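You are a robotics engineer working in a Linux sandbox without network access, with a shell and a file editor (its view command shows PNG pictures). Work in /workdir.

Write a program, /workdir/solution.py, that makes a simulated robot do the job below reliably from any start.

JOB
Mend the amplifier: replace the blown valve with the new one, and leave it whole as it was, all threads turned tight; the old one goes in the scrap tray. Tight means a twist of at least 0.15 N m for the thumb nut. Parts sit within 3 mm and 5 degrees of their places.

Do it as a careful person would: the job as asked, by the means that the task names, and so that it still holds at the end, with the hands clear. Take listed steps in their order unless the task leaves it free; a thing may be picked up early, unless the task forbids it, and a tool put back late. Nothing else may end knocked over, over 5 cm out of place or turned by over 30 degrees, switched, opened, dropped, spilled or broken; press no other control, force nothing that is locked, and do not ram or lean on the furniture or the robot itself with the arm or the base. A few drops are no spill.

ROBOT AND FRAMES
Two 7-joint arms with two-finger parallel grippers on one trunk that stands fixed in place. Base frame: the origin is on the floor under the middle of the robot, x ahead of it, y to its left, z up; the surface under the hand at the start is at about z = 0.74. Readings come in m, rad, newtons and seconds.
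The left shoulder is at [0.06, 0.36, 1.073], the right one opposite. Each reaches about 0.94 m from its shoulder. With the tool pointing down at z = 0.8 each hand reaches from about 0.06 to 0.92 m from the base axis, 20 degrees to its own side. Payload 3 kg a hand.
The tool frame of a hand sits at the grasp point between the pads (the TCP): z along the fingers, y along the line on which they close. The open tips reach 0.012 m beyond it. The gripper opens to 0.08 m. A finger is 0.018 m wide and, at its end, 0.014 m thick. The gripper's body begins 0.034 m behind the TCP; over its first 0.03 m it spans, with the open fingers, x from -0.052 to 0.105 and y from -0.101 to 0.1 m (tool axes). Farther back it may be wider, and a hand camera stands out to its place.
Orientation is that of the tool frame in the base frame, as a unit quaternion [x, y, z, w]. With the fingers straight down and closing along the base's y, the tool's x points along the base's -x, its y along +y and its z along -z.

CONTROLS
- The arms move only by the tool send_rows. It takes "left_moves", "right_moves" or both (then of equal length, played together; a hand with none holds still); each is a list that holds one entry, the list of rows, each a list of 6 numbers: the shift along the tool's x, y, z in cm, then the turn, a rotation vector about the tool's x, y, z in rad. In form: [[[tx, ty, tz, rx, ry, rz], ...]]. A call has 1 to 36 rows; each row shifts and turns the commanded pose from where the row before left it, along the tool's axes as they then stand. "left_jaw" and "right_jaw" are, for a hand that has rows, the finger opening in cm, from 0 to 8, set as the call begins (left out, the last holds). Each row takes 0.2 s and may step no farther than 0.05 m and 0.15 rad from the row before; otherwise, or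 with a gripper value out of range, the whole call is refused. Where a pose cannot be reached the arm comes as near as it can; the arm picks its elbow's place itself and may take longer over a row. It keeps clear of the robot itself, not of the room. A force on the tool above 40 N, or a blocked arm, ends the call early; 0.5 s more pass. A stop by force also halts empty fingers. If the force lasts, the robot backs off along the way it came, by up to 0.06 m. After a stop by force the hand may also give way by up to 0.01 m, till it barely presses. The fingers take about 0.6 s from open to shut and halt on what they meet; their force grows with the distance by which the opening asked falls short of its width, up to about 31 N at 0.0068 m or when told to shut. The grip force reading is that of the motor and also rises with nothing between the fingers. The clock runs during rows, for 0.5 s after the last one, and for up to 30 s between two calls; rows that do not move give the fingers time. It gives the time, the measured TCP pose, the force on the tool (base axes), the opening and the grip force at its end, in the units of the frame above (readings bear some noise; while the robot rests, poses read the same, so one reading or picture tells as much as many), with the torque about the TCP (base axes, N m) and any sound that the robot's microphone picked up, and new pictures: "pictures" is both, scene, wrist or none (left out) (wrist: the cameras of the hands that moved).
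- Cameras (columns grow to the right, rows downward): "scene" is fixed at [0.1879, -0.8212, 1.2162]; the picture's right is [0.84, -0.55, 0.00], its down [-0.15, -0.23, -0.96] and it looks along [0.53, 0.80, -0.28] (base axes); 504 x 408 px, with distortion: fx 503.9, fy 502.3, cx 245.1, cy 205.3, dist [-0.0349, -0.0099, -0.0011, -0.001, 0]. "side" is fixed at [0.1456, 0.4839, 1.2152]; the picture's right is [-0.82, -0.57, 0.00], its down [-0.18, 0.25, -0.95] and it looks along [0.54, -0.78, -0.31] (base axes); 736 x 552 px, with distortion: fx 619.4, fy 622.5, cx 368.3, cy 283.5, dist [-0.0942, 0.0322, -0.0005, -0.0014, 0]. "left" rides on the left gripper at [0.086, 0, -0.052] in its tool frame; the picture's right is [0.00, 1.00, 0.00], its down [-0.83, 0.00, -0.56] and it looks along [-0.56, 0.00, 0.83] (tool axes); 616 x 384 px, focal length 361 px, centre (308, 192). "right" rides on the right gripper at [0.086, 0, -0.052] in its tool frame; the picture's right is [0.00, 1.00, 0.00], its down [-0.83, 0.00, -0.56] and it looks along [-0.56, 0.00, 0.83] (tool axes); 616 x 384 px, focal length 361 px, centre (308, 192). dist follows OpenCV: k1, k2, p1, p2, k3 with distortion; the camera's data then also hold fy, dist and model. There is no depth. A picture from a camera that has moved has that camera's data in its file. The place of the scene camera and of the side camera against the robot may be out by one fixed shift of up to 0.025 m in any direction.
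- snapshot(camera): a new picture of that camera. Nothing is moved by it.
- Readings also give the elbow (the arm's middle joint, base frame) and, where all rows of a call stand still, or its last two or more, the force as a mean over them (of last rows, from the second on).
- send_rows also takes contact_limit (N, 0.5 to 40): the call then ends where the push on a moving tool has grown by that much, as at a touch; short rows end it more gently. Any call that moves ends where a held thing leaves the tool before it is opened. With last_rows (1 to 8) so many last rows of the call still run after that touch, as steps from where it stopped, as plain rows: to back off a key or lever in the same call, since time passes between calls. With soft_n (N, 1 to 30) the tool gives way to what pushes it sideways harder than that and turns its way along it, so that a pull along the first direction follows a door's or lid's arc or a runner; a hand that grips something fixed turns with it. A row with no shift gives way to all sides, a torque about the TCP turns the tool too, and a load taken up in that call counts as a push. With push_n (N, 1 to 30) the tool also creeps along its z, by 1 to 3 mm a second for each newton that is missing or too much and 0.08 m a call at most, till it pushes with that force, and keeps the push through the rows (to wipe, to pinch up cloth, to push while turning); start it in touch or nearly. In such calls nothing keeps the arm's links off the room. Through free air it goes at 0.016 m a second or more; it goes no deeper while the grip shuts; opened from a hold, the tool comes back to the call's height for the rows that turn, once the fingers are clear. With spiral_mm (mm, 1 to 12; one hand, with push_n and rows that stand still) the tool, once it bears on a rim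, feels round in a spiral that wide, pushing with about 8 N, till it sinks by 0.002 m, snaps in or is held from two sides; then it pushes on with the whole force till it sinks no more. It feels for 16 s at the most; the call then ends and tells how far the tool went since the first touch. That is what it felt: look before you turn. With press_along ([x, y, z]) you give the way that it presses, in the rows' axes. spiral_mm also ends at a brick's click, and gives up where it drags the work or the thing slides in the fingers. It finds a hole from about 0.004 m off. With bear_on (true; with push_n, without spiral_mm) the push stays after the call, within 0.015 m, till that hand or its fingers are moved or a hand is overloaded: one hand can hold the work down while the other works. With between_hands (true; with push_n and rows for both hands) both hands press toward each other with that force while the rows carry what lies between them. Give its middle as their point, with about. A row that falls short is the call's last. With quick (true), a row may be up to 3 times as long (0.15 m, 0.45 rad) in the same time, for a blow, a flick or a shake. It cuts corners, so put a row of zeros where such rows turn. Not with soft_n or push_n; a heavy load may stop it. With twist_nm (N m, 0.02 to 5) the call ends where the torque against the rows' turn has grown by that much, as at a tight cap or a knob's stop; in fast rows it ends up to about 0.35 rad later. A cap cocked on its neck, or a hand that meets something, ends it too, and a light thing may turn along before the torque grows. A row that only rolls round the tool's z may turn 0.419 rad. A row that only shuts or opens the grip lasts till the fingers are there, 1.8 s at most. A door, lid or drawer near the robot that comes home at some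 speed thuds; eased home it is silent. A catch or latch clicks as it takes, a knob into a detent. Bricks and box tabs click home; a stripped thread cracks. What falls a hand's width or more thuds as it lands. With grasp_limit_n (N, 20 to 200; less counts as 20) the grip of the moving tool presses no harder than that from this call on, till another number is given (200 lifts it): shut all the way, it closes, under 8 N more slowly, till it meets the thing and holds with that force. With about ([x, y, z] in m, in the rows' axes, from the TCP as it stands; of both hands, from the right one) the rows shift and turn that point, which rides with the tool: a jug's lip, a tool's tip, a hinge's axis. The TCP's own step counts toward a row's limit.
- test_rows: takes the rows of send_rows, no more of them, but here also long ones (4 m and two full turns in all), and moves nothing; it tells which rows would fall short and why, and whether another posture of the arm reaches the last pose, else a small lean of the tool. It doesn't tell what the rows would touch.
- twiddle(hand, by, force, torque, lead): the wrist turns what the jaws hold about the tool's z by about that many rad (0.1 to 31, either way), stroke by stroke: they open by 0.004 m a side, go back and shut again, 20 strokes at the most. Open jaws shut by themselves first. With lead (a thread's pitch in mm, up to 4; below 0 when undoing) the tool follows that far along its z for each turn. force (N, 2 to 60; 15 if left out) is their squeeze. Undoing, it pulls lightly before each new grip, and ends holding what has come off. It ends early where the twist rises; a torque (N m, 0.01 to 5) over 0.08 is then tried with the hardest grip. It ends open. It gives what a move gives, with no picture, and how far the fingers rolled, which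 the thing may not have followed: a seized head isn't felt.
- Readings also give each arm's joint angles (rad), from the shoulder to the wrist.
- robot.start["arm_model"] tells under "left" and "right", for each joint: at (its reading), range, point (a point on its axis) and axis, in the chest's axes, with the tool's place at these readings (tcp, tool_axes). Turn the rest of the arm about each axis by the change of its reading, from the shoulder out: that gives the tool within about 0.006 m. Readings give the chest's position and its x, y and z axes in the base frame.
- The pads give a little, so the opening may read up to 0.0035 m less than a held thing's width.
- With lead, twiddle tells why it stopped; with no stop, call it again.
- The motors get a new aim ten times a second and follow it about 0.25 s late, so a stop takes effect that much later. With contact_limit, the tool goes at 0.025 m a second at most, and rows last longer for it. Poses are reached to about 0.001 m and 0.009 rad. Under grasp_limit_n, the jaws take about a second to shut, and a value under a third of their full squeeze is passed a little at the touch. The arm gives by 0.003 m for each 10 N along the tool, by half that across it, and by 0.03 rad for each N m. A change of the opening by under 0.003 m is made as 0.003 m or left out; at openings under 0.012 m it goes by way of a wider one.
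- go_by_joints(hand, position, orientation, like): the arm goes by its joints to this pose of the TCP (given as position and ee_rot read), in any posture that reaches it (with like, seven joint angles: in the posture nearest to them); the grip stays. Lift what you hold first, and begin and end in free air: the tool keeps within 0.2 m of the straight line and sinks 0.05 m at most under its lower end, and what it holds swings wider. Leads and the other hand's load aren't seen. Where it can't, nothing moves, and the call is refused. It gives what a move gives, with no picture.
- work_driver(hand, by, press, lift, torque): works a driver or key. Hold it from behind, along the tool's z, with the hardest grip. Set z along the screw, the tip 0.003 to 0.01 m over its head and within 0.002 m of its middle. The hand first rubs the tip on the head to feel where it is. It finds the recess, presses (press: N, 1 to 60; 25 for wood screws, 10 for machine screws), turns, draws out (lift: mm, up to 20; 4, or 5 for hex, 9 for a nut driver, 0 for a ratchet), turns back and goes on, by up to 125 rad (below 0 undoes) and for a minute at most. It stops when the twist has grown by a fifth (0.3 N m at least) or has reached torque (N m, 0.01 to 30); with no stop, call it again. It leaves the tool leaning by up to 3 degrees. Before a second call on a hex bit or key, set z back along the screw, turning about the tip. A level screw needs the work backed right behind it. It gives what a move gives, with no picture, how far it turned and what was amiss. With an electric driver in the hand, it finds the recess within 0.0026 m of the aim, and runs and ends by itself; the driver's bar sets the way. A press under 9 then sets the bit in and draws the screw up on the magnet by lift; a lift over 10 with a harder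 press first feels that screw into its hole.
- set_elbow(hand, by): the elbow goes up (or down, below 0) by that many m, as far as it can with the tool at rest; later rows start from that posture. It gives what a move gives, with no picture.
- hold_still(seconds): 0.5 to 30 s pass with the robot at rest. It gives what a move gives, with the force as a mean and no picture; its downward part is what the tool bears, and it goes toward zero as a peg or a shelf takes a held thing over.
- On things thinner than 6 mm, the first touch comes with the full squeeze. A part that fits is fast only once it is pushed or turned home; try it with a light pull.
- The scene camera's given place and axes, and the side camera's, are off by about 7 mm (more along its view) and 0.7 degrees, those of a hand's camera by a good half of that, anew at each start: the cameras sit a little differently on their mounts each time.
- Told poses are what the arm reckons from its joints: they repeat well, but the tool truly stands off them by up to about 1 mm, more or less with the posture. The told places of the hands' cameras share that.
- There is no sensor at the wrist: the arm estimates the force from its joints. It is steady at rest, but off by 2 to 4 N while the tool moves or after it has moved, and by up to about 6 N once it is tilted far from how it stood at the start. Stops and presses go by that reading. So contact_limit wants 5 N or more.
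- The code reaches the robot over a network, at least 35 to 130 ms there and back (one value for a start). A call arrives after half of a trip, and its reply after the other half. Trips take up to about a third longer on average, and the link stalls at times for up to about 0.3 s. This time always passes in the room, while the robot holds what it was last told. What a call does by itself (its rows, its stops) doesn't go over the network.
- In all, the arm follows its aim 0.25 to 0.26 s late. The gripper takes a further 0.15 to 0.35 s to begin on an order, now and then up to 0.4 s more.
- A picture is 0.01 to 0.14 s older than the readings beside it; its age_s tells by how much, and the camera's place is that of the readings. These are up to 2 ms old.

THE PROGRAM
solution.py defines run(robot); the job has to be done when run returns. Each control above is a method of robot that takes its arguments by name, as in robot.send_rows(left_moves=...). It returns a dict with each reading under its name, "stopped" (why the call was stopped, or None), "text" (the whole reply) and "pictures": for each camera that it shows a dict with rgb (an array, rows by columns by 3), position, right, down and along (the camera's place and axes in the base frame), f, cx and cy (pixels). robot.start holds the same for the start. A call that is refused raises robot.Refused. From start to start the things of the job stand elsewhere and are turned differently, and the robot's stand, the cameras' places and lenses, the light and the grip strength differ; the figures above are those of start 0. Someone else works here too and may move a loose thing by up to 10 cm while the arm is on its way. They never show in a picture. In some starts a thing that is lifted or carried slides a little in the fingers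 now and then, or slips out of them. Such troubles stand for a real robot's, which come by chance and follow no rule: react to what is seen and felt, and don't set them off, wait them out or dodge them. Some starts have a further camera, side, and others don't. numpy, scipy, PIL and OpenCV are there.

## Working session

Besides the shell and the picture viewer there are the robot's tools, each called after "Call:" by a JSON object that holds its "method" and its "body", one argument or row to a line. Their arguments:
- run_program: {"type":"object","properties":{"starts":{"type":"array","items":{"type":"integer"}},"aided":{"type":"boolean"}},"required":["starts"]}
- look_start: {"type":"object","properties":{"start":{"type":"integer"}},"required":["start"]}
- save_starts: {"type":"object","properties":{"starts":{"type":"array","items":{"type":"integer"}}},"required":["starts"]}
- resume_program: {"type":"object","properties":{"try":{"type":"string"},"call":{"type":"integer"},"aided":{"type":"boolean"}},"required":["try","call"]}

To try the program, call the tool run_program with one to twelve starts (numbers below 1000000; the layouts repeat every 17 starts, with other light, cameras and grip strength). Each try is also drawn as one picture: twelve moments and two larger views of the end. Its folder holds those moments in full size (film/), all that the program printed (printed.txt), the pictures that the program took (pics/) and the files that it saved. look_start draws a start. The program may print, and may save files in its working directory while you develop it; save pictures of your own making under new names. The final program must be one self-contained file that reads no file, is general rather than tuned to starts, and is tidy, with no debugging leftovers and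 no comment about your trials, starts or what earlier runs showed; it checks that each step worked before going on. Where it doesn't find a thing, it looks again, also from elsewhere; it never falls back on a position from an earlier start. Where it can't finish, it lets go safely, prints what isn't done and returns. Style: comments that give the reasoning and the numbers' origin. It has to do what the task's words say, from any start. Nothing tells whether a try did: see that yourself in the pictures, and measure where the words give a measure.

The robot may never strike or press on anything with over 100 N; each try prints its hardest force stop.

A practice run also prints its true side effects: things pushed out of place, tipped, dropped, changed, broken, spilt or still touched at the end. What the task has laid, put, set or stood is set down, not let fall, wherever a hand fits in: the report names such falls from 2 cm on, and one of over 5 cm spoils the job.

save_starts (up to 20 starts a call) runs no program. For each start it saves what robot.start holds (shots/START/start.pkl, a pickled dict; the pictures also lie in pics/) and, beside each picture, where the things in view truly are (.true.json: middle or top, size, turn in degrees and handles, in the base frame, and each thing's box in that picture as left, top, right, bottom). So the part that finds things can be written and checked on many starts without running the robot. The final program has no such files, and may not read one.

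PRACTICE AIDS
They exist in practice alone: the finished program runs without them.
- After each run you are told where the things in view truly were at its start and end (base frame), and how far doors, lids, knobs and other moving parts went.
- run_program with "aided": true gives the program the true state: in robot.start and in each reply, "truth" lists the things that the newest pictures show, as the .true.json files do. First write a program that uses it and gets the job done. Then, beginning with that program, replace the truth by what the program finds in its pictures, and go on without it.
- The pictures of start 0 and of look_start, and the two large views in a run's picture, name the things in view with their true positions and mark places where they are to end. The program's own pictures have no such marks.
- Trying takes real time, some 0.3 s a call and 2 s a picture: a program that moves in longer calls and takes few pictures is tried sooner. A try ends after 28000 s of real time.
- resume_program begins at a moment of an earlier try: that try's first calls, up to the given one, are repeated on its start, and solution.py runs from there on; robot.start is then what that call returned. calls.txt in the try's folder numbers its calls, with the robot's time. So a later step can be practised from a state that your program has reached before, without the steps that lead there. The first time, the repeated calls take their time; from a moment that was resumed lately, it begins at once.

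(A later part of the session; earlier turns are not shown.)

```bash
cd /workdir && sed -n 1,420p main.py
```

```text
"""Replace an amplifier's blown valve, in the order that its leaflet gives.

Off come the two cage nuts, the cage, the retainer's nut and the retainer; the valve with the white
top is laid in the scrap tray; the spare goes in with its mark to the front; all goes back on.
Lengths are in m, angles in rad. The parts' sizes are their own; every place is found in pictures.
"""
import contextlib
import functools
import itertools
import math

import cv2
import numpy as np
from scipy.optimize import least_squares
from scipy.spatial import KDTree
from scipy.spatial.transform import Rotation

PI = math.pi
UP = np.array([0.0, 0.0, 1.0])
DOWN = np.diag([-1.0, 1.0, -1.0])  # the tool's axes with the fingers down, closing along y
CAMERA = np.array([0.086, 0, -0.052])  # in the tool's frame

# The amplifier. Its frame lies on the bench under the middle of the cage, its front towards -x.
BENCH = 0.74
FRONT = -0.041
CHASSIS_TOP = 0.050
CAGE_TOP = 0.175
RETAINER_SEAT = 0.140
VALVE_SEAT = 0.0515  # where the spigot of a seated valve ends
STUD_Y = 0.101
SOCKET_Y = 0.045
THREAD = 0.006  # six turns of thread, under 4 mm of plain tip
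PITCH = 0.001
TRAY_FLOOR = 0.004
SPARE_FOOT = BENCH + 0.008  # the spigot hangs in the holder's hole

NEAR, REACH = 0.33, 0.77  # level distances from a shoulder, fingers down, with 3 cm in hand
ELBOW_HEIGHT = 1.35  # with the upper arm about upright
WRIST_MIDDLE = -0.785  # of the last joint's range
STROKE = 4.7  # leaves that joint 0.5 rad at either end
TRIES = 6  # for each step


class Trouble(Exception):
    """A step did not work out."""


class Slipped(Exception):
    """The part is no longer between the fingers."""


# ---------------------------------------------------------------------------- geometry

def turn(vector):
    return Rotation.from_rotvec(vector).as_matrix()


def rz(angle):
    return turn([0, 0, angle])


def wrap(angle, period=2 * PI):
    return (angle + period / 2) % period - period / 2


def at(xy, z):
    return np.array([xy[0], xy[1], z], float)


def apart(a, b):
    """Level distance."""
    return math.hypot(a[0] - b[0], a[1] - b[1])


def ramp(x, zero, one):
    return np.clip((x - zero) / (one - zero), 0, 1).astype(np.float32)


class Pose:
    """A place and a set of axes; called on points, it takes them into the outer frame."""

    def __init__(self, p=(0, 0, 0), R=np.eye(3)):
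        self.p, self.R = np.array(p, float), R

    def __call__(self, points):
        return self.p + np.asarray(points) @ self.R.T

    def __matmul__(self, other):
        return Pose(self(other.p), self.R @ other.R)

    def inv(self):
        return Pose(-self.R.T @ self.p, self.R.T)

    def nudged(self, six):
        return self @ Pose(six[:3], turn(six[3:]))

    def ahead(self, distance):
        return self @ Pose((0, 0, distance))

    def shifted(self, way):
        return Pose(self.p + way, self.R)

    def raised(self, height):
        return self.shifted(height * UP)

    def level(self, z):
        return Pose(at(self.p, z), self.R)

    def turned(self, angle):
        return Pose(self.p, rz(angle) @ self.R)

    def turn_to(self, other):
        return Rotation.from_matrix(self.R.T @ other.R).as_rotvec()

    @property
    def yaw(self):
        return math.atan2(-self.R[0, 1], self.R[1, 1])

    @property
    def tilt(self):
        return math.acos(min(1.0, abs(self.R[2, 2])))


def tool(p, yaw, lean=0.0):
    """At yaw 0 the camera is on the robot's side; a lean lifts the camera's side."""
    return Pose(p, rz(yaw) @ turn([0, lean, 0]) @ DOWN)


def watching(target, yaw, distance, slant=0.59):
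    """The upright tool pose whose camera sees the target this far off the plumb line (0.59: its axis)."""
    pose = tool((0, 0, 0), yaw)
    sight = np.array([-math.sin(slant), 0, math.cos(slant)])
    return Pose(target - pose(CAMERA + distance * sight), pose.R)


def outline(width, length, r=0.0, centre=(0, 0), step=0.002):
    """Evenly spaced points round a rectangle with corners of radius r."""
    points = []
    for k, (sx, sy) in enumerate(((1, 1), (-1, 1), (-1, -1), (1, -1))):
        a = (k + np.linspace(0, 1, 16)) * PI / 2
        points += zip(sx * (width / 2 - r) + r * np.cos(a), sy * (length / 2 - r) + r * np.sin(a))
    points = np.array(points + points[:1])
    run = np.r_[0, np.cumsum(np.linalg.norm(np.diff(points, axis=0), axis=1))]
    n = 4 * round(run[-1] / step / 4)
    return np.stack([np.interp((np.arange(n) + 0.5) * run[-1] / n, run, c) for c in points.T], 1) + centre


def circle(diameter, centre=(0, 0), step=0.002):
    return outline(diameter, diameter, diameter / 2, centre, step)


def stacked(xy, heights):
    return np.array([at(p, z) for z in heights for p in xy])


def block(width, length, top, centre=(0, 0)):
    """Points that fill an upright block, 1 cm apart, for keeping the gripper off it."""
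    axes = [np.linspace(a, b, 1 + math.ceil((b - a) / 0.01))
            for a, b in ((-width / 2, width / 2), (-length / 2, length / 2), (0, top))]
    return np.stack(np.meshgrid(*axes), -1).reshape(-1, 3) + at(centre, 0)


# ---------------------------------------------------------------------------- seeing

class View:
    """A hand camera's picture, with the camera's place put right by its measured mounting error."""

    def __init__(self, picture, mount):
        self.rgb = picture["rgb"].astype(np.float32)
        self.told = Pose(picture["position"], np.array([picture[k] for k in ("right", "down", "along")]).T)
        self.camera = self.told.nudged(mount)
        self.f, self.centre = picture["f"], np.array([picture["cx"], picture["cy"]])
        # Ratios of the channels do not change with the light's strength.
        logs = np.log(cv2.GaussianBlur(self.rgb, (0, 0), 1) + 3)
        self.rg, self.gb = logs[..., 0] - logs[..., 1], logs[..., 1] - logs[..., 2]
        self.light = np.exp(logs[..., 1])
        self.usable = np.ones_like(self.light)

    def hide(self, points):
        """Leave out the part of the picture that a thing with these corners covers."""
        hull = cv2.convexHull(np.round(self.project(points)).astype(np.int32))
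        cv2.fillConvexPoly(self.usable, hull, 0)

    def project(self, points):
        q = (np.asarray(points) - self.camera.p) @ self.camera.R
        return self.centre + self.f * q[..., :2] / np.maximum(q[..., 2:], 1e-3)

    def sample(self, image, pixels):
        grid = np.asarray(pixels, np.float32)
        if grid.ndim == 2:
            return self.sample(image, grid[None])[0]
        return cv2.remap(image, grid[..., 0], grid[..., 1], cv2.INTER_LINEAR)


def brass(view):
    """Brass has far less blue than green (log ratio near 1.1; the wooden bench has 0.35)."""
    return ramp(view.gb - 0.5 * view.rg, 0.22, 0.4)


def red(view):
    return ramp(view.rg - view.gb, 0.1, 0.3)


def dark_grey(view):
    return ramp(view.light, 160, 110) * ramp(view.rg + view.gb, 0.6, 0.4)


def beech(view):
    return ramp(view.rg, 0.15, 0.27) * ramp(view.rg, 0.65, 0.55) * ramp(view.gb, 0.8, 0.6) * ramp(view.light, 35, 55)


def wiry(view):
    """Dark lines that are under 9 pixels wide."""
    return ramp(cv2.morphologyEx(np.log(view.rgb.max(2) + 10), cv2.MORPH_BLACKHAT, np.ones((9, 9))), 0.1, 0.6)


class Face:
    """The flat top of a thing: its outline and holes at a height over its foot, and its colour."""

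    def __init__(self, height, colour, period, cell, *loops, edges=None, proof=0.55):
        self.height, self.colour, self.period, self.cell, self.loops = height, colour, period, cell, loops
        self.proof = proof  # the support from which a find is believed
        self.edges = edges or (lambda eye: (self.points, self.tangents))  # as seen from a place
        xy = np.vstack(loops)
        along = np.vstack([np.roll(loop, -1, 0) - np.roll(loop, 1, 0) for loop in loops])
        self.points = np.c_[xy, np.full(len(xy), height)]
        self.tangents = np.c_[along / np.linalg.norm(along, axis=1, keepdims=True), np.zeros(len(xy))]
        self.radius = np.linalg.norm(xy, axis=1).max()

    def kernels(self, yaw):
        """Templates for the colour within and for the edges' direction (as doubled angles)."""
        k, R = math.ceil(self.radius / self.cell) + 1, rz(yaw)[:2, :2]
        inside, cos, sin = np.zeros((3, 2 * k + 1, 2 * k + 1), np.float32)
        cv2.fillPoly(inside, [np.round(loop @ R.T / self.cell + k)[:, ::-1].astype(np.int32) for loop in self.loops], 1)
        cells = tuple(np.round(self.points[:, :2] @ R.T / self.cell + k).astype(int).T)
        a = 2 * (np.arctan2(self.tangents[:, 1], self.tangents[:, 0]) + yaw)
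        np.add.at(cos, cells, -np.cos(a) / len(a))
        np.add.at(sin, cells, -np.sin(a) / len(a))
        return inside / inside.sum(), cos, sin


def rim(diameter, z, eye=None):
    """The points and tangents of a level circle, or only of its part that faces the eye."""
    a = np.linspace(0, 2 * PI, round(3000 * diameter), endpoint=False)
    if eye is not None:
        a = math.atan2(eye[1], eye[0]) + np.linspace(-1.2, 1.2, 25)
    out = np.stack([np.cos(a), np.sin(a), 0 * a], 1)
    return diameter / 2 * out + z * UP, np.cross(UP, out)


def joined(*edges):
    return tuple(np.vstack(x) for x in zip(*edges))


# A nut is a knurled head 10 mm thick on a boss 4 mm high; one that has fallen may lie boss up.
HEAD, BOSS, HOLE = 0.0246, 0.014, 0.0064
NUT = Face(0.014, brass, 0, 0.001, circle(HEAD, step=0.001), circle(HOLE, step=0.001),
           edges=lambda eye: joined(rim(HEAD, 0.014), rim(HOLE, 0.014), rim(HEAD, 0.004, eye)))
UPTURNED = Face(0.010, brass, 0, 0.001, circle(HEAD, step=0.001),
                edges=lambda eye: joined(rim(HEAD, 0.010), rim(HOLE, 0.014), rim(BOSS, 0.014), rim(HEAD, 0, eye)))
# Any two long parallel edges bear out two thirds of the cage's or the retainer's outline.
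CAGE = Face(0.125, dark_grey, PI, 0.003, outline(0.066, 0.236, step=0.003),
            *(circle(0.007, (0, y)) for y in (-STUD_Y, STUD_Y)), proof=0.72)
RETAINER = Face(0.008, red, PI, 0.002, outline(0.034, 0.132), circle(0.007),
                *(circle(0.023, (0, y)) for y in (-SOCKET_Y, SOCKET_Y)), proof=0.65)
TRAY = Face(0.035, red, PI, 0.003, outline(0.13, 0.11, 0.012, step=0.003), proof=0.4)  # seen past a load
HOLDER = Face(0.022, beech, PI / 2, 0.002, outline(0.07, 0.07, 0.002))
DOME = np.array([0, 0, 0.078])  # the middle of a valve's top, which is a half ball
GLASS_R, BASE_R = 0.0143, 0.016


def valve_edges(eye):
    """What stands out of a valve whose glass is clear: its base with a lip, a mica disc, and its top."""
    towards = math.atan2(eye[1], eye[0])
    rims = (BASE_R - 0.0003, 0.0148), (BASE_R, 0.0338), (GLASS_R, 0.0745), (GLASS_R, DOME[2])
    parts = [rim(2 * r, z, eye) for r, z in rims]
    graze = math.acos(min(1.0, BASE_R / max(apart(eye, DOME), 1e-6)))
    for a in (towards - graze, towards + graze):
        side = [[BASE_R * math.cos(a), BASE_R * math.sin(a), z] for z in np.linspace(0.017, 0.034, 12)]
        parts.append((np.array(side), np.tile(UP, (12, 1))))
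    sight = (DOME - eye) / np.linalg.norm(DOME - eye)
    across = np.cross(sight, UP)
    across /= np.linalg.norm(across)
    a = np.linspace(0, PI, 36)[:, None]
    out = across * np.cos(a) + np.cross(across, sight) * np.sin(a)
    return joined(*parts, (DOME + GLASS_R * out, np.cross(sight, out)))


def held_cage_edges(eye):
    """From the hand only the plate's long sides show, and the foot of the handle's near end."""
    x = np.linspace(-0.004, 0.004, 16)
    end = np.stack([x, np.full(16, math.copysign(0.033, eye[1])), np.full(16, CAGE.height)], 1)
    near = (CAGE.points[:, 1] * np.sign(eye[1]) > -0.005) & (abs(CAGE.points[:, 1]) < 0.075)
    return np.vstack([CAGE.points[near], end]), np.vstack([CAGE.tangents[near], np.tile([1.0, 0, 0], (16, 1))])


def nearest_edges(view, points, tangents, reach):
    """For each point of a model, the plainest edge within reach pixels across it."""
    pixels = view.project(points)
    along = view.project(points + 1e-4 * tangents) - pixels
    along /= np.linalg.norm(along, axis=1, keepdims=True) + 1e-12
    normal = along[:, ::-1] * [1, -1]
    steps = np.arange(-reach - 1.5, reach + 1.6, 0.5)
    line = pixels[:, None] + steps[:, None] * normal[:, None]
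    profile = sum(view.sample(view.rgb, line + k * along[:, None]) for k in (-1, 0, 1)) / 3
    slope = np.linalg.norm(profile[:, 4:] - profile[:, :-4], axis=2)
    steps, before, peak, after = steps[3:-3], slope[:, :-2], slope[:, 1:-1], slope[:, 2:]
    peak = peak * (peak >= before) * (peak > after)
    best = np.arange(len(peak)), np.argmax(peak * np.exp(-0.5 * (steps / reach) ** 2), 1)
    before, peak, after = before[best], peak[best], after[best]
    offset = steps[best[1]] + 0.25 * np.clip((before - after) / np.minimum(before - 2 * peak + after, -1e-6), -1, 1)
    seen = np.minimum(view.sample(view.usable, line[:, 0]), view.sample(view.usable, line[:, -1])) > 0.99
    # Steps of under 3 grey levels are grain; from 20 on an edge is beyond doubt.
    return pixels + offset[:, None] * normal, normal, seen * ramp(peak, 3, 20), seen


def fit(views, edges, frame, play, local=Pose(), reaches=(5, 3, 2)):
    """Lay a model's edges on the pictures' by shifting and turning its frame.

    play says how far each of the six motions is to be expected (0: not at all). The pose that
    is returned has support: the share of its edge points that the picture bears out.
    """
    play = np.array(play, float)
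    basis = np.diag(play)[play > 0]
    x = np.zeros(len(basis))
    for reach in reaches:
        pose = frame.nudged(x @ basis) @ local
        models = [(view, *edges(pose.inv()(view.camera.p))) for view in views]
        matches = [nearest_edges(view, pose(points), tangents @ pose.R.T, reach) for view, points, tangents in models]
        pixels, normal, weight, seen = map(np.concatenate, zip(*matches))

        def miss(x):
            moved = frame.nudged(x @ basis) @ local
            return ((np.vstack([view.project(moved(points)) for view, points, _ in models]) - pixels) * normal).sum(1)

        error = miss(x)
        J = np.stack([(miss(x + 1e-3 * d) - error) * 1e3 for d in np.eye(len(x))], 1)
        for _ in range(4):
            w = weight / (1 + (error / (0.3 * reach)) ** 2)
            step = -np.linalg.solve(J.T * w @ J + np.eye(len(x)), J.T * w @ error + x)
            x, error = x + step, error + J @ step
    pose = frame.nudged(x @ basis) @ local
    pose.support = (weight * (abs(error) < 1.2)).sum() / max(seen.sum(), 0.5 * len(seen))
    return pose


def search(view, face, centre, radius, count=4):
    """Poses of a face whose thing stands at centre's height within radius of it, the best first.

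    The picture is redrawn as seen from straight above at the face's height, where the face has
    its true size and shape from whatever side the camera looks.
    """
    n = round((radius + face.radius) / face.cell) + 3
    axis = np.arange(-n, n + 1) * face.cell
    X, Y = np.meshgrid(axis + centre[0], axis + centre[1], indexing="ij")
    pixels = view.project(np.stack([X, Y, np.full_like(X, centre[2] + face.height)], -1))
    seen = cv2.erode(view.sample(view.usable, pixels), np.ones((3, 3)))
    top = cv2.GaussianBlur(view.sample(view.rgb, pixels), (0, 0), 0.8)
    gx, gy = cv2.Sobel(top, -1, 0, 1) / 4, cv2.Sobel(top, -1, 1, 0) / 4
    xx, yy, xy = (gx * gx).sum(2), (gy * gy).sum(2), (gx * gy).sum(2)
    weight = seen / (xx + yy + 14 ** 2)  # all edges well over 14 grey levels count alike
    maps = view.sample(face.colour(view), pixels) * seen, (xx - yy) * weight, 2 * xy * weight
    best, yaws = np.zeros((2, *seen.shape))
    for yaw in np.arange(0, face.period, 1.5 * face.cell / face.radius) if face.period else [0]:
        kernels = face.kernels(yaw)
        colour, cos, sin, shown = (cv2.filter2D(m, -1, k, borderType=cv2.BORDER_CONSTANT)
                                   for m, k in zip((*maps, seen), (*kernels, kernels[0])))
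        score = colour * (cos + sin) / np.maximum(shown, 0.65) ** 2  # a third may be out of sight
        yaws[score > best] = yaw
        best = np.maximum(best, score)
    best[np.hypot(X - centre[0], Y - centre[1]) > radius] = 0
    found = []
    for _ in range(count):
        i = np.unravel_index(best.argmax(), best.shape)
        if best[i] < (0.25 if face.period else 0.4):  # the large things are often partly hidden
            break
        pose = fit([view], face.edges, Pose((X[i], Y[i], centre[2]), rz(yaws[i])),
                   (0.01, 0.01, 0, 0, 0, 0.1 * bool(face.period)))
        pose.score, pose.face = best[i], face
        if pose.support > 0.5:
            found.append(pose)
        best[np.hypot(X - X[i], Y - Y[i]) < face.radius] = 0
    return found


def search_oblong(view, face, was, radius):
    """The pose of an oblong face within radius of where it was, or None.

    Three quarters of a long outline still fit when it is shifted along its length, so places up to
    0.1 m farther off must fit worse. From close by too little may show for the search, but enough
    for the edges.
    """
    found = search(view, face, was.p, radius + 0.096)
    found += [fit([view], face.edges, was @ Pose((0, y, 0)), (0.002, 0.002, 0, 0, 0, 0.02), reaches=(8, 5, 3, 2))
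              for y in 0.008 * np.arange(-12, 13)]
    best = max(found, key=lambda pose: pose.support - min(2 * apart(pose.p, was.p), 0.08))
    if best.support < face.proof or apart(best.p, was.p) > radius:
        return None
    return Pose(best.p, rz(was.yaw + wrap(best.yaw - was.yaw, PI)))  # a half turn looks the same


# For things that have toppled: sets of points, each with the colour that it shows or lacks, and its weight.
# The cage is seven rings of wire, 17 mm apart, on four posts under a plate.
WIRES = np.vstack([stacked(outline(0.063, 0.233, step=0.03), 0.003 + 0.017 * np.arange(7)),
                   stacked([*itertools.product((-0.0305, 0.0305), (-0.1155, 0.1155))], np.arange(0.005, 0.12, 0.008))])
CAGE_CUES = (WIRES, wiry, 0.75), (stacked(outline(0.04, 0.22, step=0.02), [0.1235]), dark_grey, 0.25)
RETAINER_CUES = ((stacked(outline(0.031, 0.129, step=0.008), (0.001, 0.007)), red, 1),
                 (stacked(outline(0.042, 0.14, step=0.012), (-0.004, 0.012)), red, -0.5))


def search_toppled(views, cues, solid, centre, radius):
    """The pose of a thing that has rolled onto its long side, or None.

    All six motions are free, so this is a random search: the best guesses breed, with ever smaller
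    changes and in ever sharper pictures. A guess is a place, a height over the bench, yaw, slope and roll.
    """
    random = np.random.default_rng(0)
    corners = np.array(list(itertools.product(*zip(solid.min(0), solid.max(0)))))
    middle, colours = corners.mean(0), [[colour(view) * view.usable for view in views] for _, colour, _ in cues]
    low = centre[0] - radius, centre[1] - radius, 0, -PI, -0.5, 0
```

```bash
cd /workdir && sed -n 420,900p main.py
```

```text
    low = centre[0] - radius, centre[1] - radius, 0, -PI, -0.5, 0
    high = centre[0] + radius, centre[1] + radius, CHASSIS_TOP, PI, 0.5, 2.1
    guesses = random.uniform(low, high, (20000, 6))
    guesses[::2, 2] = 0  # most things end on the bench itself
    for scale in 0.8 ** np.arange(15):
        R = Rotation.from_euler("ZXY", guesses[:, 3:]).as_matrix()
        places = guesses[:, :3] + np.outer(BENCH - (R[:, 2] @ (corners - middle).T).min(1), UP)
        score = 0
        for (points, _, weight), images in zip(cues, colours):
            points = places[:, None] + (points - middle) @ R.transpose(0, 2, 1)
            for view, image in zip(views, images):
                image = cv2.GaussianBlur(image, (0, 0), max(8 * scale, 0.8))
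                score += weight * view.sample(image, view.project(points)).mean(1) / len(views)
        best = np.argsort(-score)[:300]
        changes = random.normal(size=(2700, 6)) * (random.random((2700, 6)) < 0.6) * [0.02, 0.02, 0.02, 0.2, 0.1, 0.3]
        guesses = np.vstack([guesses[best], np.repeat(guesses[best], 9, 0) + scale * changes])
        guesses[:, 3] = wrap(guesses[:, 3])
        guesses = np.clip(guesses, low, high)
    pose = Pose(places[best[0]], R[best[0]]) @ Pose(-middle)
    # Where things hide each other in part, a true fit scores about 0.7 and a false one up to 0.5.
    return pose if score[best[0]] > 0.58 and guesses[0, 5] > 0.4 else None


def tray_is_there(view, tray):
    """Past a held valve too little of the rim shows for a fit, but the red has to end where the tray does."""
    hull = cv2.convexHull(np.round(view.project(tray(stacked(TRAY.loops[0], (0, TRAY.height))))).astype(np.int32))
    inside = cv2.fillConvexPoly(np.zeros(view.light.shape, np.uint8), hull, 1)
    depth = cv2.distanceTransform(inside, cv2.DIST_L2, 5) - cv2.distanceTransform(1 - inside, cv2.DIST_L2, 5)
    # Bands 9 to 21 pixels within and without; its place may be 6 mm, or 9 pixels, off.
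    within, without = (np.average(red(view), weights=view.usable * (abs(depth - d) < 6) + 1e-6) for d in (15, -15))
    return within - without > 0.65


def on_front(y, z):
    """A grid of points on the amplifier's front, which bears a dark red panel in a pale frame."""
    return np.array([(FRONT, a, b) for a in y for b in z])


# Points on the panel's upper half, which shows over the tray, and round it; crowded at its ends.
PANEL = on_front([-0.121, -0.115, *np.linspace(-0.11, 0.11, 7), 0.115, 0.121], (0.024, 0.04))
FRAME = np.vstack([on_front(np.linspace(-0.12, 0.12, 9), [0.049]),
                   on_front((-0.137, -0.13, 0.13, 0.137), (0.024, 0.04))])


def panel_edges(_eye):
    """The panel's upper edge, and the sides of the chassis' top as far back as the cage's middle."""
    sides = [(x, y, CHASSIS_TOP) for x in np.linspace(FRONT + 0.004, 0, 10) for y in (-0.134, 0.134)]
    upper = on_front(np.linspace(-0.12, 0.12, 30), [0.043])
    return np.vstack([upper, sides]), np.repeat(np.eye(3)[[1, 0]], (len(upper), len(sides)), 0)


def search_panel(views, was):
    """The amplifier's frame by its panel, within 0.12 m and 30 degrees of where it was, or None."""
    colours = [red(view) for view in views]
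    shifts = np.array(list(itertools.product(np.arange(-0.12, 0.121, 0.003), repeat=2))) @ np.eye(3)[:2]

    def redness(points):
        moved = points + shifts[:, None]
        return np.mean([view.sample(colour, view.project(moved)) for view, colour in zip(views, colours)], (0, 2))

    guesses = []
    for pose in map(was.turned, np.radians(np.arange(-30, 31, 2))):
        score = redness(pose(PANEL)) - redness(pose(FRAME))
        guesses.append((score.max(), Pose(pose.p + shifts[score.argmax()], pose.R)))
    score, guess = max(guesses, key=lambda g: g[0])
    for view in views:  # with redness stressed, the chassis' edge 3 pixels off is not taken for the panel's
        view.rgb = np.dstack([view.rgb, 400 * ramp(view.rg - view.gb, 0, 0.6)])
    pose = fit(views, panel_edges, guess, (0.005, 0.005, 0, 0, 0, 0.05), reaches=(6, 4, 3, 2))
    pose.score = score
    return pose if score > 0.4 and pose.support > 0.65 else None


def dome_light(view, valve):
    """The middling brightness of a valve's top; a mirror's few highlights do not count."""
    spots = np.vstack([circle(d) for d in (0.006, 0.012, 0.018)])
    return float(np.median(view.sample(view.light, view.project(valve(DOME) + spots @ view.camera.R.T[:2]))))


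def upright_valve(view, guess):
    return fit([view], valve_edges, guess, (0.005, 0.005, 0, 0, 0, 0), reaches=(8, 5, 3, 2))


def search_spare(view, centre, radius):
    """Holders in which a valve with a dark top stands."""
    found = []
    for holder in search(view, HOLDER, at(centre, BENCH), radius, count=8):
        valve = upright_valve(view, holder.level(SPARE_FOOT))
        wood = np.median(view.sample(view.light, view.project(holder(HOLDER.points * [0.85, 0.85, 1]))))
        if valve.support > 0.5 and apart(valve.p, holder.p) < 0.008 and dome_light(view, valve) < 0.7 * wood:
            valve.score = holder.score * valve.support
            found.append(valve)
    return sorted(found, key=lambda pose: -pose.score)


def mark_yaw(view, valve):
    """The valve's yaw by the white stripe on its base (0: stripe towards -x), or None."""
    eye = view.camera.p - valve.p
    a = math.atan2(eye[1], eye[0]) + np.radians(np.arange(-75, 76))
    ring = valve.p + BASE_R * np.stack([np.cos(a), np.sin(a), 0 * a], 1)
    rings = [ring + z * UP for z in (0.018, 0.021, 0.024, 0.027)]
    # The stripe, 14 degrees wide, runs up the whole base, which a glint does not.
    light = np.min(view.sample(view.light, view.project(np.array(rings))), 0)
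    flank = np.maximum(light[:-30], light[30:])
    i = int(np.argmax((light[15:-15] + 5) / (flank + 5)))
    if light[i + 15] + 5 < 1.2 * (flank[i] + 5):
        return None
    weight = np.maximum(light[i:i + 31] - (light[i + 15] + flank[i]) / 2, 0)
    return wrap(float(weight @ a[i:i + 31] / weight.sum()) + PI)


def bare_bench(view, X, Y):
    """Which cells of the bench's plane lie in a wide, even, bright stretch with nothing on it."""
    image = cv2.GaussianBlur(view.rgb, (0, 0), 2)  # wide enough to wipe out the wood's grain
    logs, grey = np.log(image + 25), image.mean(2)
    slope = np.sqrt((cv2.Sobel(logs, -1, 1, 0) ** 2 + cv2.Sobel(logs, -1, 0, 1) ** 2).max(2)) / 8
    even = (slope < 0.022) & (grey > 0.4 * np.percentile(grey, 80))  # the floor is far darker
    even = cv2.erode(even * view.usable, np.ones((3, 3)))
    cells = view.sample(even, view.project(np.stack([X, Y, np.full_like(X, BENCH)], -1))) > 0.99
    cells = cv2.morphologyEx(cells.astype(np.uint8), cv2.MORPH_OPEN, np.ones((4, 4), np.uint8))
    _, labels, stats, _ = cv2.connectedComponentsWithStats(cells, connectivity=4)
    wide = stats[:, cv2.CC_STAT_AREA] * (X[1, 0] - X[0, 0]) ** 2 > 0.008  # more than a loose thing's top
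    return wide[labels] & (labels > 0)


# ---------------------------------------------------------------------------- moving

# The gripper as boxes in the tool's frame: its body, the camera and the plug opposite, and the wrist.
GRIPPER = np.array([[(-0.028, -0.102, -0.10), (0.028, 0.102, -0.034)],
                    [(-0.052, -0.025, -0.11), (0.105, 0.025, -0.036)],
                    [(-0.050, -0.050, -0.28), (0.050, 0.050, -0.100)]])


class Hand:
    """One arm: straight moves to absolute poses, moves till touch, and its camera."""

    def __init__(self, robot, readings, name):
        self.robot, self.readings, self.name = robot, readings, name
        self.side = 1 if name == "left" else -1
        self.shoulder = (0.06, 0.36 * self.side)
        self.rest = tool((0.3, 0.62 * self.side, 1.15), 0)
        self.aim = self.pose  # rows count from the commanded pose, so it is kept track of
        self.mount = np.zeros(6)  # the camera's error on its mount
        self.amp = None  # the amplifier's frame as this arm reckons it
        self.panel = None  # where this camera sees the panel in that frame
        self.load = None

    def read(self, key):
        return self.readings[f"{self.name}_{key}"]

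    @property
    def pose(self):
        return Pose(self.read("position"), Rotation.from_quat(self.read("ee_rot")).as_matrix())

    def call(self, control, **arguments):
        reply = getattr(self.robot, control)(**arguments)
        self.readings.update(reply)
        return reply

    def look(self, past_load=True):
        view = View(self.call("snapshot", camera=self.name)["pictures"][self.name], self.mount)
        half = self.read("opening") / 2
        for side in (1, -1):
            finger = itertools.product((-0.012, 0.012), (side * (half - 0.001), side * (half + 0.026)), (-0.03, 0.013))
            view.hide(self.pose(list(finger)))
        if self.load and past_load:
            view.hide((self.pose @ self.load.held)(self.load.solid))
        return view

    def distance(self, p):
        return apart(p, self.shoulder)

    def reaches(self, p):
        return NEAR - 0.03 < self.distance(p) < REACH + 0.03

    def bearing(self, p):
        return math.atan2(p[1] - self.shoulder[1], p[0] - self.shoulder[0])

    def easy_yaw(self, p):
        """The tool's yaw at which the last joint stands in its middle."""
        return self.bearing(p) + self.side * WRIST_MIDDLE

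    def send(self, rows, jaw=None, free=False, **options):
        """Play rows; free says that nothing is touched, so the measured pose tells the aim."""
        if jaw is not None:
            options[f"{self.name}_jaw"] = 100 * jaw
        for first in range(0, len(rows), 36):
            batch, start = np.array(rows[first:first + 36], float), self.aim
            for row in batch:
                self.aim = self.aim.nudged(row * [0.01, 0.01, 0.01, 1, 1, 1])
            reply = self.call("send_rows", **{f"{self.name}_moves": [batch.tolist()]}, **options)
            pose, way = self.pose, self.aim.p - start.p
            if "row's line" in (reply["stopped"] or "") and way @ way > 1e-12:
                self.aim = Pose(start.p + way * (way @ (pose.p - start.p)) / (way @ way), self.aim.R)
            elif reply["stopped"] or "push_n" in options:
                self.aim = pose
            elif free:  # small differences are mostly the joints' friction, large ones a row that fell short
                shift, twist = self.aim.inv()(pose.p), self.aim.turn_to(pose)
                self.aim = self.aim.nudged(np.r_[shift * (1 if np.linalg.norm(shift) > 0.003 else 0.4),
                                                 twist * (1 if np.linalg.norm(twist) > 0.025 else 0.4)])
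            if self.load and self.read("opening") < self.load.width - 0.005:
                part, self.load = self.load, None
                part.pose, part.lost = self.pose @ part.held, True
                raise Slipped(f"the {part.name} slipped out of the fingers")
            if reply["stopped"]:
                break
        return reply

    @staticmethod
    def line(start, goal, step):
        twist, way = start.turn_to(goal), goal.p - start.p
        n = max(1, math.ceil(max(np.linalg.norm(way) / step, np.linalg.norm(twist) / 0.145)))
        return [np.r_[100 * way @ start.R @ turn(twist * i / n) / n, twist / n] for i in range(n)]

    @staticmethod
    def rolls(angle):
        n = math.ceil(abs(angle) / 0.41)
        return [[0, 0, 0, 0, 0, angle / n] for _ in range(n)]

    def routes(self, goal, step):
        """Ways to a pose; an upright tool may turn either way round, the wrist's easier way first."""
        start, change = self.aim, wrap(goal.yaw - self.aim.yaw)
        if abs(change) < 0.3 or max(start.tilt, goal.tilt) > 0.3:
            yield self.line(start, goal, step)
        if max(start.tilt, goal.tilt) > 0.3:
            return
        swing = self.easy_yaw(goal.p) - self.easy_yaw(start.p)
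        wrist = self.read("joint angles")[6] - WRIST_MIDDLE
        most = min(2.5, 0.14 * np.linalg.norm(goal.p - start.p) / step)
        for angle in sorted(change + 2 * PI * np.arange(-1, 2), key=lambda a: abs(wrist + self.side * (a - swing)))[:2]:
            rest = angle - np.clip(angle, -most, most)
            yield self.rolls(-rest) + self.line(start @ Pose(R=rz(-rest)), goal, step)
            yield self.line(start, goal @ Pose(R=rz(rest)), step) + self.rolls(-rest)

    def in_reach(self, rows):
        rows = np.array(rows[:36], float).tolist()
        return "every row is in reach" in self.robot.test_rows(**{f"{self.name}_moves": [rows]})["text"]

    def route(self, goal, step=0.045):
        return next((rows for rows in self.routes(goal, step) if len(rows) < 3 or self.in_reach(rows)), None)

    def swing(self, goal):
        """Go by the joints, into the posture that has the elbow straight up; tells whether the arm could.

        Along rows the elbow drifts till a joint meets its end, and the arm's errors drift with it.
        """
        wrist = WRIST_MIDDLE + self.side * wrap(goal.yaw - self.easy_yaw(goal.p))
        try:
            self.call("go_by_joints", hand=self.name, position=goal.p.tolist(),
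                      orientation=Rotation.from_matrix(goal.R).as_quat().tolist(),
                      like=[-self.side * self.bearing(goal.p), 0.2, 0, 1.8, 0, 1.5, wrist])
        except self.robot.Refused:  # rows may still get there
            return False
        self.aim = self.pose
        return True

    def move(self, goal, step=0.045, jaw=None, exact=False):
        """Go through free air and make sure of arriving; exact takes out the last half millimetre."""
        stopped = self.send(self.route(goal, step) or next(self.routes(goal, step)), jaw, free=True)["stopped"]
        for _ in range(3):
            off, askew = np.linalg.norm(goal.p - self.pose.p), np.linalg.norm(self.pose.turn_to(goal))
            there = off < (0.0005 if exact else 0.003) and askew < (0.005 if exact else 0.03)
            if there or stopped or np.linalg.norm(self.read("ft_force")) > 15:  # the reading's error stays under 10 N
                break
            if exact:
                self.aim = self.pose
            stopped = self.send(next(self.routes(goal, step)), free=True)["stopped"]
        if stopped or np.linalg.norm(goal.p - self.pose.p) > 0.004 or np.linalg.norm(self.pose.turn_to(goal)) > 0.05:
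            raise Trouble(f"the {self.name} hand did not get to {goal.p.round(3)}: {stopped or 'out of reach'}")

    def travel(self, goal, jaw=None, exact=False, via=None):
        """Up, across over the tallest thing (the cage's handle, 0.2 m) with 2 cm to spare, and down.

        A load goes in straight lines where it can; a way by the joints may sag by 5 cm, so it starts higher.
        """
        safe = BENCH + 0.22 + (self.load.hang if self.load else 0.012)
        if apart(goal.p, self.aim.p) > 0.02 or np.linalg.norm(self.aim.turn_to(goal)) > 0.2:
            high, top = safe + 0.04, goal.level(max(safe, goal.p[2]))
            self.rise(safe if self.load else high)
            if via is not None:
                self.move(Pose(at(via, safe), self.aim.R))
            if not (self.load and self.route(top)):
                self.rise(high)
                self.swing(goal.level(max(high, goal.p[2])))
            self.move(top, jaw=jaw)
            if goal.p[2] >= safe and not exact:
                return
        if goal.p[2] < self.aim.p[2] - 0.005 and goal.p[2] < safe:
            if self.lower(goal, step=0.01, limit=10) > 0.005:
                self.move(self.aim.level(safe), 0.02)
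                raise Trouble(f"something is in the way at {goal.p.round(3)}")
        self.move(goal, 0.02, jaw, exact)

    def rise(self, z):
        if self.aim.p[2] < z - 0.004:
            self.move(self.aim.level(z), 0.03)

    def lower(self, goal, beyond=0.0, step=0.002, limit=6):
        """Go down to a pose, or by beyond past it, till a touch; tells how far above it that ends.

        The force reading wanders by some 4 N in motion, so an early stop is tried once more.
        """
        for _ in range(2):
            stopped = self.send(self.line(self.aim, goal.raised(-beyond), step), contact_limit=limit)["stopped"]
            if not stopped or self.pose.p[2] - goal.p[2] < 0.003:
                break
            self.send(self.line(self.aim, self.aim.raised(0.002), step))
        return self.pose.p[2] - goal.p[2]

    def shift(self, height):
        return self.send(self.line(self.aim, self.aim.raised(height), 0.002))

    def push(self, force, seconds=2.0, **options):
        return self.send([[0] * 6] * round(seconds / 0.2), push_n=force, **options)

    def grip(self, opening):
        self.send([[0] * 6], opening)
        return self.read("opening")

    def clearance(self, pose, opening, points):
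        """How far the gripper and the wrist stay from the points, at this pose and with the fingers this wide."""
        fingers = np.array([[(-0.01, y - 0.008, -0.034), (0.01, y + 0.008, 0.012)]
                            for y in (-opening / 2 - 0.008, opening / 2 + 0.008)])
        local, elbow = pose.inv()(points), pose.inv()(at(self.shoulder, ELBOW_HEIGHT))
        gaps = [np.linalg.norm(local - np.clip(local, low, high), axis=1) for low, high in [*GRIPPER, *fingers]]
        # The last joint but one is a drum that lies crosswise on the elbow's side (its place: from arm_model).
        x, y, z = (local @ rz(math.atan2(elbow[1], elbow[0])) - [0.088, 0, -0.207]).T
        gaps.append(np.hypot(np.maximum(np.hypot(x, z) - 0.052, 0), np.maximum(abs(y) - 0.12, 0)))
        return np.min(gaps, initial=1.0)


# ---------------------------------------------------------------------------- the job

class Part:
    """A thing of the job: how it looks, how it is gripped, and where it is."""

    def __init__(self, name, face, solid, grip=0.0, width=0.0, yaws=(), edges=None, clear=0.025):
        self.name, self.face, self.solid = name, face, solid
        self.held_edges = edges
        self.width, self.jaw = width, width + 0.02
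        self.grips = [tool((0, 0, grip), yaw) for yaw in yaws]  # the tool's poses against it
        self.top = solid[:, 2].max()
        self.hang = max(grip, 0.012)  # how far it, or the finger tips, reach below the TCP
        self.clear = clear  # the lift that frees it from its seat
        self.pose = None  # where it stands
        self.held = None  # its pose in the tool's frame
        self.seat = None  # where it belongs, in the amplifier's frame
        self.spot = None  # where it waits
        self.seated = False
        self.risen = 0.0  # how far up its thread a nut is
        self.lost = False

    @property
    def edges(self):
        """Those that show while it is held."""
        return self.held_edges or self.face.edges


def nut(name):
    part = Part(name, NUT, block(0.025, 0.025, 0.014), NUT.height, 0.024, np.arange(24) * PI / 12)
    part.jaw = 0.037  # narrow, for one that has come to lie close to something
    return part


def valve(name):
    # The glass has flats 22.5 degrees apart; gripped across two of them it does not twist.
    # On a diagonal the gripper clears the studs, and no stud hides the valve from the camera.
    return Part(name, None, block(0.03, 0.03, 0.092), 0.075, 0.0275, np.radians([45, -45, 135, -135]), valve_edges)


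# The chassis, the transformers behind the cage, and the three studs.
AMPLIFIER = np.vstack([block(0.158, 0.268, CHASSIS_TOP, (0.038, 0)), block(0.065, 0.18, 0.133, (0.077, 0)),
                       block(0.006, 0.006, 0.158), *(block(0.006, 0.006, 0.185, (0, y)) for y in (-STUD_Y, STUD_Y))])
CELL = 0.005  # of the bench's map

# Grips on the ends of the cage's handle, for turning it by a right angle: first those that lean alike
# before and after. The tips stay 5 mm off the plate. At that height no corner comes down to a stud.
ENDWISE = [tool((0, 0, 0.145), yaw, side * lean)
           for lean in (0.8, 0.6, 1.0, 1.2, 0.4) for side in (1, -1) for yaw in (0, PI)]
HANDLE_LENGTH = 0.065
TURNING_HEIGHT = BENCH + 0.38


def least_under(field, solid, yaw):
    """For each cell of a map, its least value under a solid that stands there at this yaw."""
    foot = np.zeros((61, 61), np.uint8)
    foot[tuple(np.round(Pose(R=rz(yaw))(solid)[:, :2] / CELL).astype(int).T + 30)] = 1
    return cv2.erode(field.astype(np.float32), foot, borderValue=0)


class Job:
    def __init__(self, robot):
        # The last two come from a picture of which nothing can be made.
        self.failures = (Trouble, Slipped, robot.Refused, np.linalg.LinAlgError, cv2.error)
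        readings = dict(robot.start)
        self.hands = [Hand(robot, readings, name) for name in ("left", "right")]
        self.active = self.hands[0]
        self.cage_nuts = [nut("right cage nut"), nut("left cage nut")]
        self.retainer_nut = nut("retainer's nut")
        self.cage = Part("cage", CAGE, np.vstack([block(0.066, 0.236, 0.125), block(0.014, 0.066, 0.149)]),
                         0.140, 0.014, (PI / 2, -PI / 2), held_cage_edges, clear=0.145)
        self.retainer = Part("retainer", RETAINER, block(0.034, 0.132, 0.008), 0.0125, 0.034, (PI / 2, -PI / 2))
        self.old, self.good, self.spare = valve("blown valve"), valve("good valve"), valve("new valve")
        walls = stacked(np.vstack([outline(0.13, 0.11, step=0.007), outline(0.12, 0.1, 0.008, step=0.007)]),
                        np.linspace(0.005, TRAY.height, 4))
        self.tray = Part("scrap tray", TRAY, np.vstack([block(0.13, 0.11, 0), walls]))
        self.holder = Part("valve holder", HOLDER, block(0.07, 0.07, HOLDER.height))
        self.nuts = [*self.cage_nuts, self.retainer_nut]
        self.parts = [*self.nuts, self.cage, self.retainer, self.old, self.good, self.spare, self.tray, self.holder]
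        for part, y, z in ((self.cage_nuts[0], -STUD_Y, CAGE_TOP), (self.cage_nuts[1], STUD_Y, CAGE_TOP),
                           (self.cage, 0, CHASSIS_TOP), (self.retainer, 0, RETAINER_SEAT),
                           (self.retainer_nut, 0, RETAINER_SEAT + RETAINER.height),
                           (self.old, -SOCKET_Y, VALVE_SEAT), (self.good, SOCKET_Y, VALVE_SEAT)):
            part.seat, part.seated = Pose((0, y, z)), True
        self.amp = None
        self.X, self.Y = np.meshgrid(np.arange(0.2, 0.9, CELL), np.arange(-0.7, 0.7, CELL), indexing="ij")
        self.bare = np.zeros(self.X.shape, bool)
        self.inland = None  # each cell's distance from the bench's edge
        self.clutter = np.zeros((0, 3))
        self.doubts = []  # what is not sure to be done, but does not keep the amplifier from being closed

    # -- hands

    def use(self, hand):
        """One hand works at a time; the other waits out at its side."""
        for other in self.hands:
            if other is not hand and apart(other.pose.p, other.rest.p) > 0.02:
                other.travel(other.rest)
        self.active = hand
        return hand

    def nearest(self, *places):
        """Of the hands whose camera has been measured, the one that has to stretch least."""
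        return min((hand for hand in self.hands if hand.amp), key=lambda hand: max(map(hand.distance, places)))

    def obstacles(self, *but):
        return np.vstack([self.amp(AMPLIFIER)] + [p.pose(p.solid) for p in self.parts if p.pose and p not in but])

    @staticmethod
    def grip_room(hand, grip, part, points):
        """The gripper's clearance in a grip from above; what lies under its tips is not in the way."""
        near = (points[:, 2] > grip.p[2] - 0.011) & (np.hypot(*(points - grip.p).T[:2]) < 0.2 + 0.2 * grip.tilt)
        return hand.clearance(grip, part.jaw, points[near])

    def choose_grip(self, hand, part, *poses):
        """The grip that is clear of things at these poses of the part, the first above all, and easy on the wrist."""
        known = self.obstacles(part)

        def merit(grip):
            grips = [pose @ grip for pose in poses]
            sure, unsure = ([min(0.012, self.grip_room(hand, g, part, points)) for g in grips]
                            for points in (known, self.clutter))
            strain = max(abs(wrap(g.yaw - hand.easy_yaw(g.p))) for g in grips)
            return 2 * (sure[0] + min(sure)) + 0.5 * (unsure[0] + min(unsure)) - 0.001 * strain - 0.01 * (strain > 2.6)

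        return max(part.grips, key=merit)

    # -- the bench and the amplifier

    def survey(self):
        """Find the amplifier by its two cage nuts, the tray, the spare, and bare bench."""
        best = {}
        for places in (((0.58, 0.17), (0.28, 0.22)), ((0.48, 0.0), (0.66, 0.3)), ((0.45, 0.45), (0.68, 0.1))):
            for hand, (x, y) in itertools.product(self.hands, places):
                self.use(hand).travel(tool((x, y * hand.side, 1.17), 0), jaw=0.08)
                view = hand.look()
                self.bare |= bare_bench(view, self.X, self.Y)
                middle = at((x + 0.15, y * hand.side), BENCH)
                for key, found in (("amplifier", self.search_amp(view, middle, 0.35)),
                                   ("tray", [t for t in search(view, TRAY, middle, 0.35) if t.score > 0.55]),
                                   ("spare", search_spare(view, middle, 0.35))):
                    if found and (key not in best or found[0].score > best[key].score):
                        best[key] = found[0]
            if len(best) == 3:
                self.amp, self.tray.pose, self.spare.pose = best["amplifier"], best["tray"], best["spare"]
                self.holder.pose = self.spare.pose.level(BENCH)
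                return
        raise Trouble(f"of the amplifier, the tray and the spare, only these are to be seen: {sorted(best)}")

    @staticmethod
    def amp_frame(a, b):
        """From the two cage nuts; the front is the side that faces the robot."""
```

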